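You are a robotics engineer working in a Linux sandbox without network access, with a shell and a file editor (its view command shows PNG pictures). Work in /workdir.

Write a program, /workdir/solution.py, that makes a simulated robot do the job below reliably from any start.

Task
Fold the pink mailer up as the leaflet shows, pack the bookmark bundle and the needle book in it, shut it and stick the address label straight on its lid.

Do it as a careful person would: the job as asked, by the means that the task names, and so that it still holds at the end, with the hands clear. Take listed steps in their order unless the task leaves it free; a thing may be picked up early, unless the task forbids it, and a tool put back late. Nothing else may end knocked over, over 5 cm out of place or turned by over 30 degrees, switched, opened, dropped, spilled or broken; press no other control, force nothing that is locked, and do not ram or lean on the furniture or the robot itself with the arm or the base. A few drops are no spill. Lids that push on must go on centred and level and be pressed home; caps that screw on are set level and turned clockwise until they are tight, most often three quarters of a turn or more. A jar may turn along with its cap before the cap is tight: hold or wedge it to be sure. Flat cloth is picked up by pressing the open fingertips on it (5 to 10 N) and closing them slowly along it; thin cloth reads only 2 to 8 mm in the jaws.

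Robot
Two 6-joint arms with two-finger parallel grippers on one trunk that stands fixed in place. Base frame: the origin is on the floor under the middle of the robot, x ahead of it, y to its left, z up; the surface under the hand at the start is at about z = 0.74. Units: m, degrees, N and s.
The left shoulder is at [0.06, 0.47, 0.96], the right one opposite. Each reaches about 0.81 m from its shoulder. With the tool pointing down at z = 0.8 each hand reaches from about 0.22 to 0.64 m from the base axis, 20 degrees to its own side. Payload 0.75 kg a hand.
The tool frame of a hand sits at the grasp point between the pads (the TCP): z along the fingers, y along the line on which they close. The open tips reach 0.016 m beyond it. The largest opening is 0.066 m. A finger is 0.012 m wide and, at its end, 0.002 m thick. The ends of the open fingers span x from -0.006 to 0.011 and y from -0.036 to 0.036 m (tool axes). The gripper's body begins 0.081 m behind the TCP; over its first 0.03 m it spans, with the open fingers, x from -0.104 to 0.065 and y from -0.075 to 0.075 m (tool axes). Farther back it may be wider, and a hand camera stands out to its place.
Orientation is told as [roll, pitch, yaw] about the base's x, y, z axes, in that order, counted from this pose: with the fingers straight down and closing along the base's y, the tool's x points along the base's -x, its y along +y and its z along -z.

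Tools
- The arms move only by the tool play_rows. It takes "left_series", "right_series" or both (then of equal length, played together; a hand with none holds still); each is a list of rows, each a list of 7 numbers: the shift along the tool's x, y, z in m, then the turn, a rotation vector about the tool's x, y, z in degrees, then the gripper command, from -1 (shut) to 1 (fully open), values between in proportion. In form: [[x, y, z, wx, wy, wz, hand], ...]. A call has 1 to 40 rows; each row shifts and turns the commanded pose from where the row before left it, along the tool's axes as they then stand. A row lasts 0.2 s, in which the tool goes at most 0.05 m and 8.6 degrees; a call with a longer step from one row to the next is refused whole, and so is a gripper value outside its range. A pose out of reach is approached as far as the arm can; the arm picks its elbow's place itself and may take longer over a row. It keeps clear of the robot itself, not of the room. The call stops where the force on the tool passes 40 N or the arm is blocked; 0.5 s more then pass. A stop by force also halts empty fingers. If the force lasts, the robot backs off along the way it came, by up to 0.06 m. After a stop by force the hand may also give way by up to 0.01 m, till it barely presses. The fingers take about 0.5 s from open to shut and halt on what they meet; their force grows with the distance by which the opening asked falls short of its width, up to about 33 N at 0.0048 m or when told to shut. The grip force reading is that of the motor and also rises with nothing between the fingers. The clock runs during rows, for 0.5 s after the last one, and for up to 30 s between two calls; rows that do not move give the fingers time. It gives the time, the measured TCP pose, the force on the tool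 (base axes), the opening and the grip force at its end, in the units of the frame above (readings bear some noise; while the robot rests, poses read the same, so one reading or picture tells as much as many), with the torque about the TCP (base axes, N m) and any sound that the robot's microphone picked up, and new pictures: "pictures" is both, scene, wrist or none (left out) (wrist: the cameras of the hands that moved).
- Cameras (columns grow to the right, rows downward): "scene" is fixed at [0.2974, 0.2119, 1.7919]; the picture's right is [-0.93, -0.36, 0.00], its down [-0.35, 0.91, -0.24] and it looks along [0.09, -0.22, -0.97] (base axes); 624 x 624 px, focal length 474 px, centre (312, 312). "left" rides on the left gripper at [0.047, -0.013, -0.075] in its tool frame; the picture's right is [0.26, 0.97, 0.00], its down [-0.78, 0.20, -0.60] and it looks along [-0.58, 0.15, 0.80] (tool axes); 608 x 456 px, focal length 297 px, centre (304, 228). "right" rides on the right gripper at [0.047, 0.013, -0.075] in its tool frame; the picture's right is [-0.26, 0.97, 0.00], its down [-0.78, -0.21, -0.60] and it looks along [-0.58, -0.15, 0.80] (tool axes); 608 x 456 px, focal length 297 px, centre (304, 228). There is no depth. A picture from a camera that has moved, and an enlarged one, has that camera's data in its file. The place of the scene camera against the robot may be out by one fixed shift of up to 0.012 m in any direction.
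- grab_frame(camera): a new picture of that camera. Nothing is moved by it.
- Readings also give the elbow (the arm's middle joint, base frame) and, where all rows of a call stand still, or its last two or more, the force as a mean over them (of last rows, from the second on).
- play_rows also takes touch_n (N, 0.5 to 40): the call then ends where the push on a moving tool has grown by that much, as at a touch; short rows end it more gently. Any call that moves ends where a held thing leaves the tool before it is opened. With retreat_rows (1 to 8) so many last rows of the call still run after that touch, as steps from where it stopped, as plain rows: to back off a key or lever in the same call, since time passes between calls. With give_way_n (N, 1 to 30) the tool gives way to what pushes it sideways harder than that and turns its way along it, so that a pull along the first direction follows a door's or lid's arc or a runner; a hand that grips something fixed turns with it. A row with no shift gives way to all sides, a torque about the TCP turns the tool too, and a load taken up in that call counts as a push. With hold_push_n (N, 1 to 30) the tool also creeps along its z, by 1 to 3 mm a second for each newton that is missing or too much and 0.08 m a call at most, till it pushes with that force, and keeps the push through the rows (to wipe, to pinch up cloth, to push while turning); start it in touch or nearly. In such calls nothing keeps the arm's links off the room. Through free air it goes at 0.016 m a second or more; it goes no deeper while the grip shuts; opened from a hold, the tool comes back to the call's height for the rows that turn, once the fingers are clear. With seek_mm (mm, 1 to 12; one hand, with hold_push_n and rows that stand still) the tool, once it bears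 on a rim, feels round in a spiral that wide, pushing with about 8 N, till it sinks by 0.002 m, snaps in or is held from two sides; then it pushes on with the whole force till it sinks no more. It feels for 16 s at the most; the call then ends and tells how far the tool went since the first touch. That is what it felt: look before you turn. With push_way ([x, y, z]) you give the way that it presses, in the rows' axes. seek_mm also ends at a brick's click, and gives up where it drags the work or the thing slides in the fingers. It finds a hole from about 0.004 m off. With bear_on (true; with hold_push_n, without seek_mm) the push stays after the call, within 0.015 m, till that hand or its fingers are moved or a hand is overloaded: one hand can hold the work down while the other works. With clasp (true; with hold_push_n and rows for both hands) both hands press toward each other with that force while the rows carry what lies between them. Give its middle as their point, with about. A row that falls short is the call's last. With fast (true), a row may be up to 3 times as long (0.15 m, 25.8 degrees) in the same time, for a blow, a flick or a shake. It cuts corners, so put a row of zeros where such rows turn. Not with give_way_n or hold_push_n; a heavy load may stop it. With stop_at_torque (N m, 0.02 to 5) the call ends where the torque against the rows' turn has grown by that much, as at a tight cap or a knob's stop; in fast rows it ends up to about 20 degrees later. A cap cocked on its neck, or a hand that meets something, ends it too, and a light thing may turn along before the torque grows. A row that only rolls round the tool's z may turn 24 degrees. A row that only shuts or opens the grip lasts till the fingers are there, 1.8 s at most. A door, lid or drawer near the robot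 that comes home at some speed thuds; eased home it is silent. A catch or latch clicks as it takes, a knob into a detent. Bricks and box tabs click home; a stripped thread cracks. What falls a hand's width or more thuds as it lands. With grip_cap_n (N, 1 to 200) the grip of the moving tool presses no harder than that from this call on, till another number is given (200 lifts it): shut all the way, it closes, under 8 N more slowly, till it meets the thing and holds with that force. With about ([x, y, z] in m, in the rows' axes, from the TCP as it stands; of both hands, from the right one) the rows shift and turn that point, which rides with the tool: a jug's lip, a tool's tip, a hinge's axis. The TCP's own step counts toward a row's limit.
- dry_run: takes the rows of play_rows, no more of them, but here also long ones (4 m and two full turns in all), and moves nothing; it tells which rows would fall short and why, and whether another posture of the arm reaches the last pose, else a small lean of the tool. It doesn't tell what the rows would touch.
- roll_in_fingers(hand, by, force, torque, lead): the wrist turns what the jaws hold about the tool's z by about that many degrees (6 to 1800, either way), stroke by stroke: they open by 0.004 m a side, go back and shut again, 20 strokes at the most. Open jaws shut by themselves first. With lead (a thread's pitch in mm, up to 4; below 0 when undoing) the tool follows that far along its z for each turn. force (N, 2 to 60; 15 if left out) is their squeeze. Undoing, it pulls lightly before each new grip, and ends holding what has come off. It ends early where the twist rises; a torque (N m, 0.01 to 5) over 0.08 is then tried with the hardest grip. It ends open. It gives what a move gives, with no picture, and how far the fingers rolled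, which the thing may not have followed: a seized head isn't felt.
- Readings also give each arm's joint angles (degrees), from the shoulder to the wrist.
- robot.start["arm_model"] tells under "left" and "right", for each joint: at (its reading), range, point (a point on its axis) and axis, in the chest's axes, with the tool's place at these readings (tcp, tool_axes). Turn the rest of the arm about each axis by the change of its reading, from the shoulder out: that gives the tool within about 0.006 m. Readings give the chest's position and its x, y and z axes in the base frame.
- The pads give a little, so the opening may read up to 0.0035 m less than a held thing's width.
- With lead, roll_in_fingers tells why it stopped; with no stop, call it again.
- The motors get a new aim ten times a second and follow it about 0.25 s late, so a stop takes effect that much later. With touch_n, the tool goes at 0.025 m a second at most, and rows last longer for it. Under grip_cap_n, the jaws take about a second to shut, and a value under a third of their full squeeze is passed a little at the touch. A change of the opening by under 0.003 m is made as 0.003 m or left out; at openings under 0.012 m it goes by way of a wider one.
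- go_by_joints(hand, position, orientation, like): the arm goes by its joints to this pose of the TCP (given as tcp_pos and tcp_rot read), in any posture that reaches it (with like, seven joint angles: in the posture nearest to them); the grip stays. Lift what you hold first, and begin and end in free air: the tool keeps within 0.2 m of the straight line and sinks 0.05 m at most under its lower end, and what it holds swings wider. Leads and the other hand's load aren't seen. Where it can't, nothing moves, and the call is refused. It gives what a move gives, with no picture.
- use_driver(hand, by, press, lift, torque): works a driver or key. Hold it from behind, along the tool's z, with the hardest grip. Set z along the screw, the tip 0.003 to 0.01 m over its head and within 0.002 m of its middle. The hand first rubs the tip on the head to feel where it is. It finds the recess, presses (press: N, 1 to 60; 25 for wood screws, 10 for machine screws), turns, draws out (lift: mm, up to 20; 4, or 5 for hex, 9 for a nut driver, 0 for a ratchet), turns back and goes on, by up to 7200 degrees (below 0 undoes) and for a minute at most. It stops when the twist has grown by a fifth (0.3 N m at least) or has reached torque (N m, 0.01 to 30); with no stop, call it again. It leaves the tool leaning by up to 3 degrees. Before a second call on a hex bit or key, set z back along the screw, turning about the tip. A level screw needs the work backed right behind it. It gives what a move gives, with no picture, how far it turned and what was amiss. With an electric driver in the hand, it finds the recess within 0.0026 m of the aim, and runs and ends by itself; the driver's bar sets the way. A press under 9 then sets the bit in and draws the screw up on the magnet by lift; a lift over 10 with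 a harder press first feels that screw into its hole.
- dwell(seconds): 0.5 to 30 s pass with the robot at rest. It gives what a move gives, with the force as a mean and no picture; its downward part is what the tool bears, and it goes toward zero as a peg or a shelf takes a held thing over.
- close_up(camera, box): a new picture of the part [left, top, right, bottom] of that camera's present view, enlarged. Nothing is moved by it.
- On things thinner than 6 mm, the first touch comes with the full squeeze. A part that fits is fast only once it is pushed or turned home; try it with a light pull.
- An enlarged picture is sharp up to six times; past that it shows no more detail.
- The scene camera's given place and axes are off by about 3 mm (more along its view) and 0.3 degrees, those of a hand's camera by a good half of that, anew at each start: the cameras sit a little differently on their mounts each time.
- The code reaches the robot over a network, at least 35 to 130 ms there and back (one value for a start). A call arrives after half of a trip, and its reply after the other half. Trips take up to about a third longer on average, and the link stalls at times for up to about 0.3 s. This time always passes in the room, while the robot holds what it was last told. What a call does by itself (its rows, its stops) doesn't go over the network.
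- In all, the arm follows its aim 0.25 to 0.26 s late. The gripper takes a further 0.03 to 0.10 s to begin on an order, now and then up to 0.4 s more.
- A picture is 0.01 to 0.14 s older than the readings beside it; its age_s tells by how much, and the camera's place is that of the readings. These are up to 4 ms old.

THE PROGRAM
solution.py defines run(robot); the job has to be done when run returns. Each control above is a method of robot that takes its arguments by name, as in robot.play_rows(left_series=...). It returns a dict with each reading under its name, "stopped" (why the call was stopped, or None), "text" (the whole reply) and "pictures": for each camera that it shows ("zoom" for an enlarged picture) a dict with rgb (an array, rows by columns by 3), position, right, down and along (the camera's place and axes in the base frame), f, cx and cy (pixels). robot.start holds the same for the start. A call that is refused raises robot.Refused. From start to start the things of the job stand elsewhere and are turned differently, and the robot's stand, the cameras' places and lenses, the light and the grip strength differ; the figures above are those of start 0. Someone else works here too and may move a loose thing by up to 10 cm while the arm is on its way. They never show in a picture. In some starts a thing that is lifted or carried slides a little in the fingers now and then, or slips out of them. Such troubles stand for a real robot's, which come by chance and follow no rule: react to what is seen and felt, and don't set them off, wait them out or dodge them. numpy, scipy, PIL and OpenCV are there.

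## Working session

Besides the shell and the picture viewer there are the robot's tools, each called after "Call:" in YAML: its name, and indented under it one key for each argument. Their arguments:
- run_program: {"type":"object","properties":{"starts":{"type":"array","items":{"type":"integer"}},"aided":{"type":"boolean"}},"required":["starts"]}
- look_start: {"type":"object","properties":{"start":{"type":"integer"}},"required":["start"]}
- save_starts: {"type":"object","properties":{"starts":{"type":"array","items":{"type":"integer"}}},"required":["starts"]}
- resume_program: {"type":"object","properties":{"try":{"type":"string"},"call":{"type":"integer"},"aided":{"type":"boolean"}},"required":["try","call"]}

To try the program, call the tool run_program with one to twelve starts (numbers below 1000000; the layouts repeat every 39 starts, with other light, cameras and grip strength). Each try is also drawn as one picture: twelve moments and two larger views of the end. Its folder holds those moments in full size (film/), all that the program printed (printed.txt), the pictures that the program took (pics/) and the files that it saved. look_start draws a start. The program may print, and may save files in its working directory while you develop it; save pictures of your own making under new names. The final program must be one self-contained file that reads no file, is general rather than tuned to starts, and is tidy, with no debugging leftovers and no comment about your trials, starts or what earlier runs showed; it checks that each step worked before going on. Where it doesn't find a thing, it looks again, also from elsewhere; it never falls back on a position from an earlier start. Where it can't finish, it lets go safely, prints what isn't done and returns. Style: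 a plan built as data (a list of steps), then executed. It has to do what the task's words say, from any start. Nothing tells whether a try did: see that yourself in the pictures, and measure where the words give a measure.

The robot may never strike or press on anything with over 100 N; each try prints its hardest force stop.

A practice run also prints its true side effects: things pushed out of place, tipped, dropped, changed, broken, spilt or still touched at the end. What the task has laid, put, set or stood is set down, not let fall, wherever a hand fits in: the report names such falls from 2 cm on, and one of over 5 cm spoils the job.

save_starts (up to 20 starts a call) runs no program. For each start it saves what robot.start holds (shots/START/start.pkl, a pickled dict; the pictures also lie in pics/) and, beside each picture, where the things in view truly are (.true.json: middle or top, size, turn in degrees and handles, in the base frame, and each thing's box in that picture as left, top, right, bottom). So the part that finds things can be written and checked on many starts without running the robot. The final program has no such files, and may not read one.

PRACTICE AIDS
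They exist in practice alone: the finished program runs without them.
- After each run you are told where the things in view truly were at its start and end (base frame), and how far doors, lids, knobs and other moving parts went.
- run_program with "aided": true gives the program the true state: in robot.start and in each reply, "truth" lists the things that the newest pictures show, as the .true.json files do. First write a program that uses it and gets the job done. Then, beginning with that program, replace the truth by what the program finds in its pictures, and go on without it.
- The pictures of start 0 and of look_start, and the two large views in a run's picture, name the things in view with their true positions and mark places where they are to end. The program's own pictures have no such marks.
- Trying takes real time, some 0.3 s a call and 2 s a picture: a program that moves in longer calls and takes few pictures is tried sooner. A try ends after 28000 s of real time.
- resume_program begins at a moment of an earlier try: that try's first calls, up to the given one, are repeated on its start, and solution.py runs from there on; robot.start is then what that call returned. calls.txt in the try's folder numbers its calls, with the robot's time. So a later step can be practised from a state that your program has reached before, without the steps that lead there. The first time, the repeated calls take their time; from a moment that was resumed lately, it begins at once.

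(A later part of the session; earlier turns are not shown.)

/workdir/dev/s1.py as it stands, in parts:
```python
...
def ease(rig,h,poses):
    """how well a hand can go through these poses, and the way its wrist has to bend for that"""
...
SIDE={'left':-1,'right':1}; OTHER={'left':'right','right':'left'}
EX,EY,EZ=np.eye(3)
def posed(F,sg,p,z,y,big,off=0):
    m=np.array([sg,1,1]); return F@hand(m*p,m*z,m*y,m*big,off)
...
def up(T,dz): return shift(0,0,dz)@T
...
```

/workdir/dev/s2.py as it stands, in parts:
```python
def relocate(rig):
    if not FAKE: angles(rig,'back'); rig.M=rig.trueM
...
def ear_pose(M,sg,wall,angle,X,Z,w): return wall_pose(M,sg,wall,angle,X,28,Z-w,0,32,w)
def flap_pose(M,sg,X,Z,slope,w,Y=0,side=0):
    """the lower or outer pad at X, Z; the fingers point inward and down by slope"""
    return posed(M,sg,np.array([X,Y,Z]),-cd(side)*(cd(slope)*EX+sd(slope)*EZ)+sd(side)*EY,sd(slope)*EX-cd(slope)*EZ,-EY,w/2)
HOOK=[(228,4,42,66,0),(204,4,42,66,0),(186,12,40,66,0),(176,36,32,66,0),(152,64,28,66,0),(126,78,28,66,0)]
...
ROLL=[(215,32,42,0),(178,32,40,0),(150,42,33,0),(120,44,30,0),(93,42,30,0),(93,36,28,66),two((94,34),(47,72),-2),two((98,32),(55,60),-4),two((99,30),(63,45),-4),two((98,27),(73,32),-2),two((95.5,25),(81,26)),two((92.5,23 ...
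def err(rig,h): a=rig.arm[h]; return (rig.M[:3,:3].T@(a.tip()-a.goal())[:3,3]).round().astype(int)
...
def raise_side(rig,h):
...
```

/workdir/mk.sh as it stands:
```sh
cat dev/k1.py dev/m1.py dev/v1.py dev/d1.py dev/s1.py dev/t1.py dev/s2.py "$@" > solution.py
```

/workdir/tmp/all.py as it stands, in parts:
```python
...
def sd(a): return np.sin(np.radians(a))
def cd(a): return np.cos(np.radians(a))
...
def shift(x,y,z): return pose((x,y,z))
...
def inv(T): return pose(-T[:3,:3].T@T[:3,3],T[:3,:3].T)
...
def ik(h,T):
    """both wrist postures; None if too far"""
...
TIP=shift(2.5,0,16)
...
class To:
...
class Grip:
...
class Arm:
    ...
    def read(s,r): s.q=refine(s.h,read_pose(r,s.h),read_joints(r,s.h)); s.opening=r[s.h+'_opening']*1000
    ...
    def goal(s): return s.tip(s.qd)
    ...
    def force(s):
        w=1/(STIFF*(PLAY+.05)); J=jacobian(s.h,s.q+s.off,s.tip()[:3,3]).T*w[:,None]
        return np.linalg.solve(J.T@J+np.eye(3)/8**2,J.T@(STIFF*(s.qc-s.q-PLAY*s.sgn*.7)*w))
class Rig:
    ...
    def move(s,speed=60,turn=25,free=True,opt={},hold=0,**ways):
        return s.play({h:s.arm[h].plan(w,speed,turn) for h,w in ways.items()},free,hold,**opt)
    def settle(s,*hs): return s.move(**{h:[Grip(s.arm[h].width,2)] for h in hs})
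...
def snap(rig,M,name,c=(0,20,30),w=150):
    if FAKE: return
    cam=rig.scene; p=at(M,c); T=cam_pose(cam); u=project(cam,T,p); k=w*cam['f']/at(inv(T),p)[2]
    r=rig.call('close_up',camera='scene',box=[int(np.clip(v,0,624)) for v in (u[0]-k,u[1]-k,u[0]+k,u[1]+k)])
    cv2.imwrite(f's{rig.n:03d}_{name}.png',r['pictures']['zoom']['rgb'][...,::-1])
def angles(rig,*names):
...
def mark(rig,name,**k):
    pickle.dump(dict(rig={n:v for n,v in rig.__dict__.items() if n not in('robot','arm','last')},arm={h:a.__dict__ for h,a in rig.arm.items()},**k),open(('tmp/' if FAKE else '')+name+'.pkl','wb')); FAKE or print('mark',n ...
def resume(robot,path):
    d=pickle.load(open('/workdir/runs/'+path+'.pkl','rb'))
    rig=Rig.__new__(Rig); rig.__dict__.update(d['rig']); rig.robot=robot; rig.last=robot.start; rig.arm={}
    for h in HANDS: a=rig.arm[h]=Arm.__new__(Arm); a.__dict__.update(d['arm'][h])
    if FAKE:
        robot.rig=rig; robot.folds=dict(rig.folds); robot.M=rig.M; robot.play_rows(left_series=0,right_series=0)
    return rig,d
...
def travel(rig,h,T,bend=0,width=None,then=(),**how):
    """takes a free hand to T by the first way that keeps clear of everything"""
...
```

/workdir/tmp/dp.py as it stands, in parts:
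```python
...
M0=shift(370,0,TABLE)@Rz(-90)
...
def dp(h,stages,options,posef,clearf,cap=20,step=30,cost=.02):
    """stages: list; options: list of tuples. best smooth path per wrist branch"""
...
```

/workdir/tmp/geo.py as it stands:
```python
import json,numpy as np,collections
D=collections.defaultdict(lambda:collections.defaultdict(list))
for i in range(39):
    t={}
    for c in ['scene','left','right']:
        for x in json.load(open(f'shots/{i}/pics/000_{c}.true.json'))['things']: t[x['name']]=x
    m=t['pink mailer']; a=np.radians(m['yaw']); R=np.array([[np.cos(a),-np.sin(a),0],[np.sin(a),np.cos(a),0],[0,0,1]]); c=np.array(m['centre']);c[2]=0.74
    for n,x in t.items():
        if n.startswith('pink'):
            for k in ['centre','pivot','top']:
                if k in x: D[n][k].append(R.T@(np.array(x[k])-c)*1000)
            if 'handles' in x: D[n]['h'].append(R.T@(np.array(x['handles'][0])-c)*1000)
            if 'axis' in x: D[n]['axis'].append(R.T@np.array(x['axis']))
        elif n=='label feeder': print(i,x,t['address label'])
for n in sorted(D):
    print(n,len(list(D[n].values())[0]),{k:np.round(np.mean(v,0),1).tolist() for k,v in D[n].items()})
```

Call:
resume_program:
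  try: "031_start24"
  call: 35
  aided: true

```text
start 24: the program crashed; ended at 383 s after 183 calls; force stops 0; side effects: order box is still touched; order box left inner is still touched; picture: runs/045_start24/film.png
truly, at the start (base frame, m): pink mailer middle [0.38, 0.101, 0.741], turned -79.0 degrees; bookmark bundle middle [0.538, 0.422, 0.753], turned -84.0 degrees; pink mailer inside top [0.384, 0.102, 0.743], turned -79.0 degrees; needle book middle [0.433, 0.414, 0.753], turned -90.0 degrees; address label middle [0.429, -0.276, 0.815], turned -107.0 degrees; pink mailer right front ear middle [0.322, -0.022, 0.741], turned to -0.0 degrees (shut 90.0, open 0.0); pink mailer right outer wall middle [0.402, -0.017, 0.741], turned to -0.0 degrees (shut 90.0, open 0.0); pink mailer front wall middle [0.301, 0.086, 0.741], turned to 0.0 degrees (shut 90.0, open 0.0); pink mailer right wall top middle [0.409, -0.05, 0.741], turned to -0.0 degrees (shut 90.0, open 0.0); pink mailer right inner wall middle [0.414, -0.081, 0.741], turned to -0.0 degrees (shut 90.0, open 0.0); white order tray middle [0.483, 0.418, 0.746], turned -86.0 degrees; pink mailer left lid wing middle [0.519, 0.23, 0.741], turned to 0.0 degrees (shut 90.0, open 0.0); pink mailer left back ear middle [0.437, 0.224, 0.741], turned to 0.0 degrees (shut 90.0, open 0.0); pink mailer left inner wall middle [0.345, 0.283, 0.741], turned to -0.0 degrees (shut 90.0, open 0.0); pink mailer right back ear middle [0.479, 0.008, 0.741], turned to 0.0 degrees (shut 90.0, open 0.0); pink mailer left wall top middle [0.351, 0.252, 0.741], turned to -0.0 degrees (shut 90.0, open 0.0)
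truly, at the end (base frame, m): pink mailer middle [0.382, 0.032, 0.741], turned -96.0 degrees; bookmark bundle middle [0.538, 0.422, 0.753], turned -84.0 degrees; pink mailer inside top [0.386, 0.031, 0.743], turned -96.0 degrees; needle book middle [0.433, 0.414, 0.753], turned -90.0 degrees; address label middle [0.429, -0.276, 0.815], turned -107.0 degrees; pink mailer left wall top middle [0.393, 0.125, 0.802], turned to 70.2 degrees (shut 90.0, open 0.0); pink mailer left inner wall middle [0.389, 0.094, 0.8], turned to 32.4 degrees (shut 90.0, open 0.0); pink mailer left outer wall middle [0.393, 0.125, 0.771], turned to 84.2 degrees (shut 90.0, open 0.0); pink mailer left front ear middle [0.361, 0.12, 0.771], turned to 95.9 degrees (shut 90.0, open 0.0); pink mailer left back ear middle [0.424, 0.112, 0.772], turned to 97.5 degrees (shut 90.0, open 0.0); pink mailer right outer wall middle [0.369, -0.088, 0.742], turned to 0.6 degrees (shut 90.0, open 0.0); pink mailer right front ear middle [0.308, -0.068, 0.769], turned to -25.9 degrees (shut 90.0, open 0.0); pink mailer front wall middle [0.33, 0.038, 0.771], turned to 87.2 degrees (shut 90.0, open 0.0); pink mailer right back ear middle [0.433, -0.083, 0.769], turned to -20.9 degrees (shut 90.0, open 0.0); pink mailer right wall top middle [0.366, -0.121, 0.742], turned to 0.8 degrees (shut 90.0, open 0.0); pink mailer back wall middle [0.437, 0.026, 0.771], turned to 84.0 degrees (shut 90.0, open 0.0)
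truly, parts that move: pink mailer right front ear turns from 90 (shut) to 0 (open) degrees: -0 at the start, -47.5 to -0 on the way, -25.9 at the end; pink mailer right outer wall turns from 90 (shut) to 0 (open) degrees: -0 at the start, -0 to 2.8 on the way, 0.6 at the end; pink mailer front wall turns from 90 (shut) to 0 (open) degrees: 0 at the start, 0 to 151.7 on the way, 87.2 at the end; pink mailer right wall top turns from 90 (shut) to 0 (open) degrees: -0 at the start, -0 to 1.9 on the way, 0.8 at the end; pink mailer right inner wall turns from 90 (shut) to 0 (open) degrees: -0 at the start, -0 to -0 on the way, -0 at the end; pink mailer left lid wing turns from 90 (shut) to 0 (open) degrees: 0 at the start, 0 to 12.1 on the way, 11.5 at the end; pink mailer left back ear turns from 90 (shut) to 0 (open) degrees: 0 at the start, -39.5 to 165.4 on the way, 97.5 at the end; pink mailer left inner wall turns from 90 (shut) to 0 (open) degrees: -0 at the start, -0 to 32.7 on the way, 32.4 at the end
82 LFE=-34 @[374  40 741]-100 [-4.  4. -0.] 31.8
STOP 128 stopped in row 2 (left hand): the held thing left the tool; the commanded pose i
154 -3.0 front=151 back=82 LFE=-49 @[374  40 741]-100 [ -7.  -2. -11.] 30.8
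154 -3.0 front=151 back=82 LFE=-51 @[375  40 741]-100 [ -9.  -3. -12.] 30.8
mark f150 137
front=86 back=80 lid=-30 RFE=-26 RBE=-21 LFE=-26 @[373  38 741]-90
mark frontdone 149
holder [55.9 -4.   4.5]
front=84 LFE=113 @[373  38 741]-90 [-3  1 -1]
front=94 LFE=144 @[374  38 741]-91 [-3 -2 -3]
front=92 LFE=164 @[375  37 741]-92 [-4  0 -3] 11.9
front=88 back=80 RFE=-26 RBE=-21 LFE=96 LBE=-21 @[375  37 741]-92
back=77 LBE=116 @[375  37 741]-92 [-2  0  2]
back=84 LBE=148 @[374  37 741]-91 [-5  6  1]
back=83 LBE=165 @[374  37 741]-91 [-3  2  1] 11.2
front=88 back=82 RFE=-26 RBE=-21 LFE=96 LBE=98 LW=12 @[374  37 741]-91
mark ears 188
pry L inner [ 0.3 -1.2 -1.1] 57.7 54.2 LI=33 @[374  37 741]-91 LI=11 @[374  37 741]-91
front=88 back=82 LFE=96 LO=59 LT=6 LI=18 @[374  37 741]-91
front=88 back=82 LO=26 LT=1 LI=13 @[374  37 741]-91
mark hooked 208
[93 36 28 66] front=87 back=84 LFE=112 LBE=99 LO=91 LT=13 LI=27 @[382  32 741]-96 [-5  6 -3] 66 
[94. 34. 51. 60.] front=87 back=84 LFE=108 LBE=98 LO=91 LT=49 LI=32 @[382  32 741]-96 [-3  5 -1] 61 
[98. 32. 57. 51.] front=87 back=84 LFE=96 LBE=98 LO=84 LT=70 LI=32 @[382  32 741]-96 [-1  4  1] 51 
Traceback (most recent call last):
  File "solution.py", line 535, in run
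    raise_side(rig,'left')
    ~~~~~~~~~~^^^^^^^^^^^^
  File "solution.py", line 526, in raise_side
    rig.tag='roll%d'%k[3]; rig.move(**{h:[To(P(k),None,k[3])]},speed=40,turn=20,free=False); k[3] and print(np.round(k[:4]),A(),err(rig,h),round(a.opening),rig.last.get('sound',''))
                           ~~~~~~~~^^^^^^^^^^^^^^^^^^^^^^^^^^^^^^^^^^^^^^^^^^^^^^^^^^^^^^^^
  File "solution.py", line 183, in move
    return s.play({h:s.arm[h].plan(w,speed,turn) for h,w in ways.items()},free,hold,**opt)
                     ~~~~~~~~~~~~~^^^^^^^^^^^^^^
  File "solution.py", line 128, in plan
    if dt<.02/n: raise OutOfReach(f'the {s.h} wrist cannot follow to {w.T[:3,3].round()}')
                 ^^^^^^^^^^^^^^^^^^^^^^^^^^^^^^^^^^^^^^^^^^^^^^^^^^^^^^^^^^^^^^^^^^^^^^^^^
<run_path>.OutOfReach: the left wrist cannot follow to [375. 118. 778.]
```

```bash
cd /workdir && head -26 runs/045_start24/printed.txt | cut -c1-120
```

```text
slid (array([-6., -8.]), -5) [-4. -3.  4.] [ -0.5 -16.5   1.9]
80 -2.7 back=78 lid=0 LBE=1 @[362  46 741]-95 [ 8. -4. -3.] 20.6
130 -0.8 back=121 lid=-11 LBE=1 @[361  47 741]-94 [  1. -12. -10.] 29.7
150 5.1 back=140 lid=-43 LBE=-18 @[361  47 741]-94 [  3. -11. -18.] 29.4
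158 8.0 back=148 lid=-54 LBE=-30 @[360  47 741]-94 [  2. -12. -33.] 30.8
back=85 lid=-30 RBE=-21 LBE=-21 LW=11 @[360  47 741]-94
mark backdone 60
pry L front ear [ 0.2  0.8 -0.6] 54.2 52.2 LFE=35 @[360  45 742]-94 LFE=12 @[360  44 741]-94
holder [32.1 -0.   2.9]
mark under 83
0 -0.3 front=0 back=84 lid=-30 LFE=12 @[360  44 741]-94 [-2.  0.  3.] 66.1
0 -0.8 front=0 back=84 lid=-30 LFE=28 @[360  44 741]-94 [10.  3. -5.] 66.1
26 -3.0 front=4 back=84 lid=-30 LFE=64 @[360  44 741]-94 [2. 2. 3.] 66.1
10 -3.0 front=0 back=84 lid=-30 LFE=30 @[360  43 741]-94 [-1.  0.  3.] 66.1
10 -3.0 front=6 back=84 lid=-30 LFE=40 @[360  42 741]-93 [ 33.   5. -11.] 65.8
30 0.2 front=27 back=84 lid=-30 LFE=36 @[357  40 742]-91 [22.  9.  5.] 66.1
92 -3.0 front=95 back=83 LFE=30 @[362  39 741]-94 [-11.   2.  11.] 23.1
front=48 back=83 lid=-30 RBE=-21 LFE=30 @[363  39 741]-94
mark lifted 107
holder [70.3 16.7  3.4]
118 2.5 front=107 back=83 LFE=29 @[370  40 744]-97 [-8.  7.  6.] 31.8
150 -3.0 front=148 back=82 LFE=-34 @[374  40 741]-100 [-4.  4. -0.] 31.8
STOP 128 stopped in row 2 (left hand): the held thing left the tool; the commanded pose i
154 -3.0 front=151 back=82 LFE=-49 @[374  40 741]-100 [ -7.  -2. -11.] 30.8
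154 -3.0 front=151 back=82 LFE=-51 @[375  40 741]-100 [ -9.  -3. -12.] 30.8
mark f150 137
```

```bash
cd /workdir && cat > tmp/f4.py <<'E'
exec(open('tmp/dp.py').read())
for y in(-45,70):
  for k in HOOK[::2]+ROLL[:-1]:
    print(np.round(k),*[q.round().astype(int)[3:] for q in ik('left',shift(0,y,0)@flap_pose(M0,-1,*k)@inv(TIP))]) if y==70 or k[3]>0 and k[0]<100 else 0
E
python3 tmp/f4.py
cat > dev/e24.py <<'E'
def run(robot):
    rig,_=resume(robot,'045_start24/hooked'); h='left'; sg=-1; n='L '; a=rig.arm[h]
    A=lambda:angles(rig,n+'outer',n+'top',n+'inner',n+'front ear',n+'back ear','front','back'); P=lambda k:flap_pose(rig.M,sg,*k); print(A())
    for k in ROLL[1:4]+[(105,43,30,0)]+ROLL[4:5]+[(93,40,29,22),(93,38,28,44)]+ROLL[5:6]:
        r=rig.move(**{h:[To(P(k),None,k[3])]},speed=40,turn=20,free=False); print(np.round(k[:4]),A(),err(rig,h),(rig.M[:3,:3].T@a.force()).round(),err(rig,'right'))
        if k[0]<125: snap(rig,rig.M,'side',(50*sg,0,60),130)
E
sh mk.sh dev/e24.py
```

```text
[93 36 28 66] [-107   46 -126] [ 73 -46  54]
[94. 34. 51. 60.  0. -2.] [ -60   33 -176] [120 -33   4]
[98. 32. 57. 51.  0. -4.] [-47  37 172] [133 -37  -8]
[99. 30. 67. 39.  0. -4.] [-27  43 152] [153 -43 -28]
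[98. 27. 79. 25.  0. -2.] [-11  51 136] [169 -51 -44]
[96. 25. 86. 15.  0.  0.] [ -3  57 128] [177 -57 -52]
[92. 23. 90. 10.  0.  0.] [  0  62 126] [-180  -62  -54]
[228   4  42  66   0] [ -77   49 -119] [103 -49  61]
[186  12  40  66   0] [ -83   49 -120] [ 97 -49  60]
[152  64  28  66   0] [ -88   59 -120] [ 92 -59  60]
[215  32  42   0] [ -75   50 -119] [105 -50  61]
[178  32  40   0] [ -82   50 -118] [ 98 -50  62]
[150  42  33   0] [ -89   55 -114] [ 91 -55  66]
[120  44  30   0] [ -94   56 -113] [ 86 -56  67]
[93 42 30  0] [ -98   55 -114] [ 82 -55  66]
[93 36 28 66] [ -99   55 -117] [ 81 -55  63]
[94. 34. 51. 60.  0. -2.] [ -68   37 -155] [112 -37  25]
[98. 32. 57. 51.  0. -4.] [ -55   37 -167] [125 -37  13]
[99. 30. 67. 39.  0. -4.] [-35  38 171] [145 -38  -9]
[98. 27. 79. 25.  0. -2.] [-15  41 150] [165 -41 -30]
[96. 25. 86. 15.  0.  0.] [ -4  44 139] [176 -44 -41]
[92. 23. 90. 10.  0.  0.] [  0  48 135] [-180  -48  -45]
```

Call:
resume_program:
  try: "045_start24"
  call: 208
  aided: true

```text
start 24: the program ran to its end; ended at 384 s after 27 calls; force stops 1, the hardest at 40 N; side effects: order box is still touched; order box left inner is still touched; picture: runs/046_start24/film.png
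truly, at the start (base frame, m): pink mailer middle [0.38, 0.101, 0.741], turned -79.0 degrees; bookmark bundle middle [0.538, 0.422, 0.753], turned -84.0 degrees; pink mailer inside top [0.384, 0.102, 0.743], turned -79.0 degrees; needle book middle [0.433, 0.414, 0.753], turned -90.0 degrees; address label middle [0.429, -0.276, 0.815], turned -107.0 degrees; pink mailer right front ear middle [0.322, -0.022, 0.741], turned to -0.0 degrees (shut 90.0, open 0.0); pink mailer right outer wall middle [0.402, -0.017, 0.741], turned to -0.0 degrees (shut 90.0, open 0.0); pink mailer front wall middle [0.301, 0.086, 0.741], turned to 0.0 degrees (shut 90.0, open 0.0); pink mailer right wall top middle [0.409, -0.05, 0.741], turned to -0.0 degrees (shut 90.0, open 0.0); pink mailer right inner wall middle [0.414, -0.081, 0.741], turned to -0.0 degrees (shut 90.0, open 0.0); white order tray middle [0.483, 0.418, 0.746], turned -86.0 degrees; pink mailer left lid wing middle [0.519, 0.23, 0.741], turned to 0.0 degrees (shut 90.0, open 0.0); pink mailer left back ear middle [0.437, 0.224, 0.741], turned to 0.0 degrees (shut 90.0, open 0.0); pink mailer left inner wall middle [0.345, 0.283, 0.741], turned to -0.0 degrees (shut 90.0, open 0.0); pink mailer right back ear middle [0.479, 0.008, 0.741], turned to 0.0 degrees (shut 90.0, open 0.0); pink mailer left wall top middle [0.351, 0.252, 0.741], turned to -0.0 degrees (shut 90.0, open 0.0)
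truly, at the end (base frame, m): pink mailer middle [0.38, 0.033, 0.741], turned -95.0 degrees; bookmark bundle middle [0.538, 0.422, 0.753], turned -84.0 degrees; pink mailer inside top [0.384, 0.032, 0.743], turned -95.0 degrees; needle book middle [0.433, 0.414, 0.753], turned -90.0 degrees; address label middle [0.429, -0.276, 0.815], turned -107.0 degrees; pink mailer left wall top middle [0.388, 0.122, 0.804], turned to 6.5 degrees (shut 90.0, open 0.0); pink mailer left inner wall middle [0.387, 0.108, 0.833], turned to 20.2 degrees (shut 90.0, open 0.0); pink mailer left outer wall middle [0.388, 0.123, 0.771], turned to 90.7 degrees (shut 90.0, open 0.0); pink mailer left front ear middle [0.357, 0.119, 0.771], turned to 99.5 degrees (shut 90.0, open 0.0); pink mailer left back ear middle [0.42, 0.114, 0.772], turned to 97.5 degrees (shut 90.0, open 0.0); pink mailer right outer wall middle [0.37, -0.087, 0.742], turned to 0.8 degrees (shut 90.0, open 0.0); pink mailer right front ear middle [0.308, -0.069, 0.769], turned to -25.9 degrees (shut 90.0, open 0.0); pink mailer front wall middle [0.327, 0.037, 0.771], turned to 87.2 degrees (shut 90.0, open 0.0); pink mailer right back ear middle [0.433, -0.081, 0.769], turned to -20.6 degrees (shut 90.0, open 0.0); pink mailer right wall top middle [0.367, -0.12, 0.742], turned to 0.9 degrees (shut 90.0, open 0.0); pink mailer left lid wing middle [0.471, 0.126, 0.844], turned to 11.4 degrees (shut 90.0, open 0.0)
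truly, parts that move: pink mailer right front ear turns from 90 (shut) to 0 (open) degrees: -0 at the start, -47.5 to -0 on the way, -25.9 at the end; pink mailer right outer wall turns from 90 (shut) to 0 (open) degrees: -0 at the start, -0 to 3 on the way, 0.8 at the end; pink mailer front wall turns from 90 (shut) to 0 (open) degrees: 0 at the start, 0 to 151.7 on the way, 87.2 at the end; pink mailer right wall top turns from 90 (shut) to 0 (open) degrees: -0 at the start, -0 to 1.9 on the way, 0.9 at the end; pink mailer right inner wall turns from 90 (shut) to 0 (open) degrees: -0 at the start, -0 to -0 on the way, -0 at the end; pink mailer left lid wing turns from 90 (shut) to 0 (open) degrees: 0 at the start, 0 to 12.1 on the way, 11.4 at the end; pink mailer left back ear turns from 90 (shut) to 0 (open) degrees: 0 at the start, -39.5 to 165.4 on the way, 97.5 at the end; pink mailer left inner wall turns from 90 (shut) to 0 (open) degrees: -0 at the start, -0 to 32.7 on the way, 20.2 at the end
front=88 back=82 LO=26 LT=1 LI=13 @[374  37 741]-91
[178  32  40   0] front=88 back=82 LFE=96 LBE=97 LO=27 LT=1 LI=13 @[374  37 741]-91 [-1  0  1] [4. 4. 2.] [ 2  0 -2]
[150  42  33   0] front=88 back=82 LFE=96 LBE=97 LO=38 LT=2 LI=14 @[374  37 741]-91 [-1  1  0] [ 1. -0.  3.] [ 2  0 -2]
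[120  44  30   0] front=88 back=81 LFE=96 LBE=97 LO=50 LT=-3 LI=13 @[377  35 741]-93 [-15  13   5] [ 28.   8. -13.] [ 4  2 -2]
[105  43  30   0] front=88 back=81 LFE=96 LBE=97 LO=68 LT=-5 LI=13 @[379  34 741]-94 [-12  17  13] [ 26.   6. -19.] [ 4  2 -2]
[93 42 30  0] front=88 back=81 LFE=96 LBE=97 LO=86 LT=-0 LI=12 @[379  34 741]-94 [-3  3  0] [6. 3. 2.] [ 4  2 -2]
[93 40 29 22] front=87 back=81 LFE=111 LBE=97 LO=91 LT=-0 LI=12 @[379  34 741]-94 [-10   8  -5] [12.  2.  1.] [ 4  2 -2]
[93 38 28 44] front=87 back=81 LFE=119 LBE=97 LO=91 LT=-0 LI=12 @[380  34 745]-95 [-17  10 -10] [25.  7. -1.] [4 3 0]
STOP 231 stopped in row 2 (right hand): the force on the tool passed its limit at 40 N (t
[93 36 28 66] front=87 LFE=100 LBE=98 LO=91 LT=6 LI=20 @[380  33 741]-95 [0 0 0] [-0.  0.  1.] [0 0 0]
```

```bash
cd /workdir && python3 - <<'E'
s=open('dev/s2.py').read()
a=s.index('def flap_pose'); b=s.index('def err')
s=s[:a]+'''def hook_pose(M,sg,X,Z,slope):
    """the lower pad's tip at X, Z; the fingers point inward and down by slope"""
    return posed(M,sg,np.array([X,0,Z]),-cd(slope)*EX-sd(slope)*EZ,sd(slope)*EX-cd(slope)*EZ,EY,33)
def roll_pose(M,sg,X,Z,slope,w):
    """the inner pad's tip at X, Z"""
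    return posed(M,sg,np.array([X,-3,Z]),-cd(slope)*EX-sd(slope)*EZ,sd(slope)*EX-cd(slope)*EZ,-EY,-w/2)
HOOK=[(228,4,42),(204,4,42),(188,13,40),(177,38,32),(151,69,28),(122,87,28),(92,92,28),(130,83,28),(165,60,30),(215,62,34)]
ROLL=[(200,66,72,66),(170,76,72,66),(135,93,72,66),(100,101,72,66),(72,98,72,66),(55,86,72,66),(49,72,72,60),(55,59,72,47),(63,45,74,38),(73,32,80,25),(80,26,86,15),(83,23,90,9),(85,21,92,5)]
'''+s[b:]
a=s.index("    P=lambda k:flap_pose")
s=s[:a]+'''    P=lambda k:hook_pose(rig.M,sg,*k); _,bend=ease(rig,h,[P(k) for k in HOOK])
    rig.tag='hook'; travel(rig,h,up(P(HOOK[0]),30),bend,66,[up(P(HOOK[0]),4)]); rig.settle(h)
    rig.move(**{h:[P(k) for k in HOOK[:7]]},speed=50,free=False); print(A(),err(rig,h))
    rig.move(**{h:[P(k) for k in HOOK[7:]]},speed=80,free=False); print(A()); rig.folds.update({n+'outer':44,n+'top':4,n+'inner':14}); relocate(rig); mark(rig,'hooked')
    roll_side(rig,h)
def roll_side(rig,h):
    sg=SIDE[h]; n='LR'[h=='right']+' '; a=rig.arm[h]; A=lambda:angles(rig,n+'outer',n+'top',n+'inner',n+'front ear',n+'back ear','front','back')
    P=lambda k:roll_pose(rig.M,sg,*k); _,bend=ease(rig,h,[P(k) for k in ROLL]); rig.tag='roll'; travel(rig,h,P(ROLL[0]),bend,66); rig.settle(h)
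    for k in ROLL[1:]:
        rig.tag='roll%d'%k[1]; r=rig.move(**{h:[To(P(k),None,k[3])]},speed=40,turn=20,free=False); print(k,A(),err(rig,h),round(a.opening),*[l for l in r['text'].split('\\n') if 'sound' in l or 'click' in l])
    snap(rig,rig.M,'side',(50*sg,0,30),130); mark(rig,'rolled')
'''
open('dev/s2.py','w').write(s)
E
cat > dev/e24.py <<'E'
def run(robot):
    rig,_=resume(robot,'045_start24/ears'); h='left'
    raise_side(rig,'left')
    rig.move(left=[Grip(40),up(rig.arm[h].goal(),70)],free=False); print(angles(rig))
E
sh mk.sh dev/e24.py;  python3 dev/fake.py 24 -q -v| cut -c1-160
```

```text
   pry 23 l[-33  32 105  -6  43 150]
   pry 2 l[-33  32 105  -6  43 150]
   pry 6 l[-33  33 105  -6  42 150]
   pry 9 l[-34  33 105  -6  42 150]
   pry 13 l[-46  46  81  18  78 126] l.rail/L back ear:1 l.cam/L wing:-13
   pry 10 l[-46  41  81  17  82 128] l.rail/L back ear:1 l.cam/L wing:-13
   hook 35 l[-10  30 124 -82  49  59] l.cam/L wing:1
   hook 2 l[-10  30 124 -82  49  59]
   hook 22 l[-26  26 118 -97  53  50]
   hook 10 l[ -8  24 125 -82  58  56]
   roll 43 l SING1[-22  17 122 148 -36   2]
   roll 2 l[-22  17 122 148 -36   2]
   roll76 4 l[-26  18 119 150 -37  -4]
   roll93 5 l[-31  18 114 152 -40 -12] l.fing+/L inner:-4
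   roll101 5 l[-35  20 109 155 -42 -19]
   roll98 4 l[-38  22 105 156 -42 -23] l.fing-/L inner:-6
   roll86 3 l[-40  25 102 156 -41 -25]
   roll72 2 l[-41  28 101 155 -39 -25]
   roll59 2 l[-41  29 102 155 -38 -24]
   roll45 2 l[-42  31 101 157 -38 -26]
   roll32 2 l[-43  33  98 165 -41 -34] l.rail/L inner:4
   roll26 2 l[-45  35  94 172 -47 -41] l.rail/L inner:5Traceback (most recent call last):
  File "/workdir/dev/fake.py", line 38, in <module>
    f=Fake(int(sys.argv[1])); G['run'](f); print('rows',f.rows)
                              ~~~~~~~~^^^
  File "<string>", line 536, in run
  File "<string>", line 527, in raise_side
  File "<string>", line 532, in roll_side
  File "<string>", line 183, in move
  File "<string>", line 128, in plan
OutOfReach: the left wrist cannot follow to [373. 125. 763.]
```

```bash
cd /workdir; wc -l dev/*.py; cat mk.sh
```

```text
   58 dev/d1.py
   39 dev/e1.py
   23 dev/e10.py
   18 dev/e11.py
   15 dev/e12.py
   27 dev/e13.py
    3 dev/e14.py
   13 dev/e15.py
   27 dev/e16.py
    3 dev/e17.py
    5 dev/e18.py
    7 dev/e19.py
   22 dev/e2.py
    9 dev/e20.py
    6 dev/e21.py
    9 dev/e22.py
    9 dev/e23.py
    4 dev/e24.py
   12 dev/e3.py
   30 dev/e4.py
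   12 dev/e5.py
   23 dev/e6.py
   22 dev/e7.py
   33 dev/e8.py
   23 dev/e9.py
   38 dev/fake.py
   56 dev/geo.py
   45 dev/k0.py
   71 dev/k1.py
  125 dev/m0.py
  121 dev/m1.py
   11 dev/mont.py
  113 dev/s1.py
   59 dev/s2.py
   54 dev/t1.py
   40 dev/v0.py
   57 dev/v1.py
 1242 total
cat dev/k1.py dev/m1.py dev/v1.py dev/d1.py dev/s1.py dev/t1.py dev/s2.py "$@" > solution.py
```

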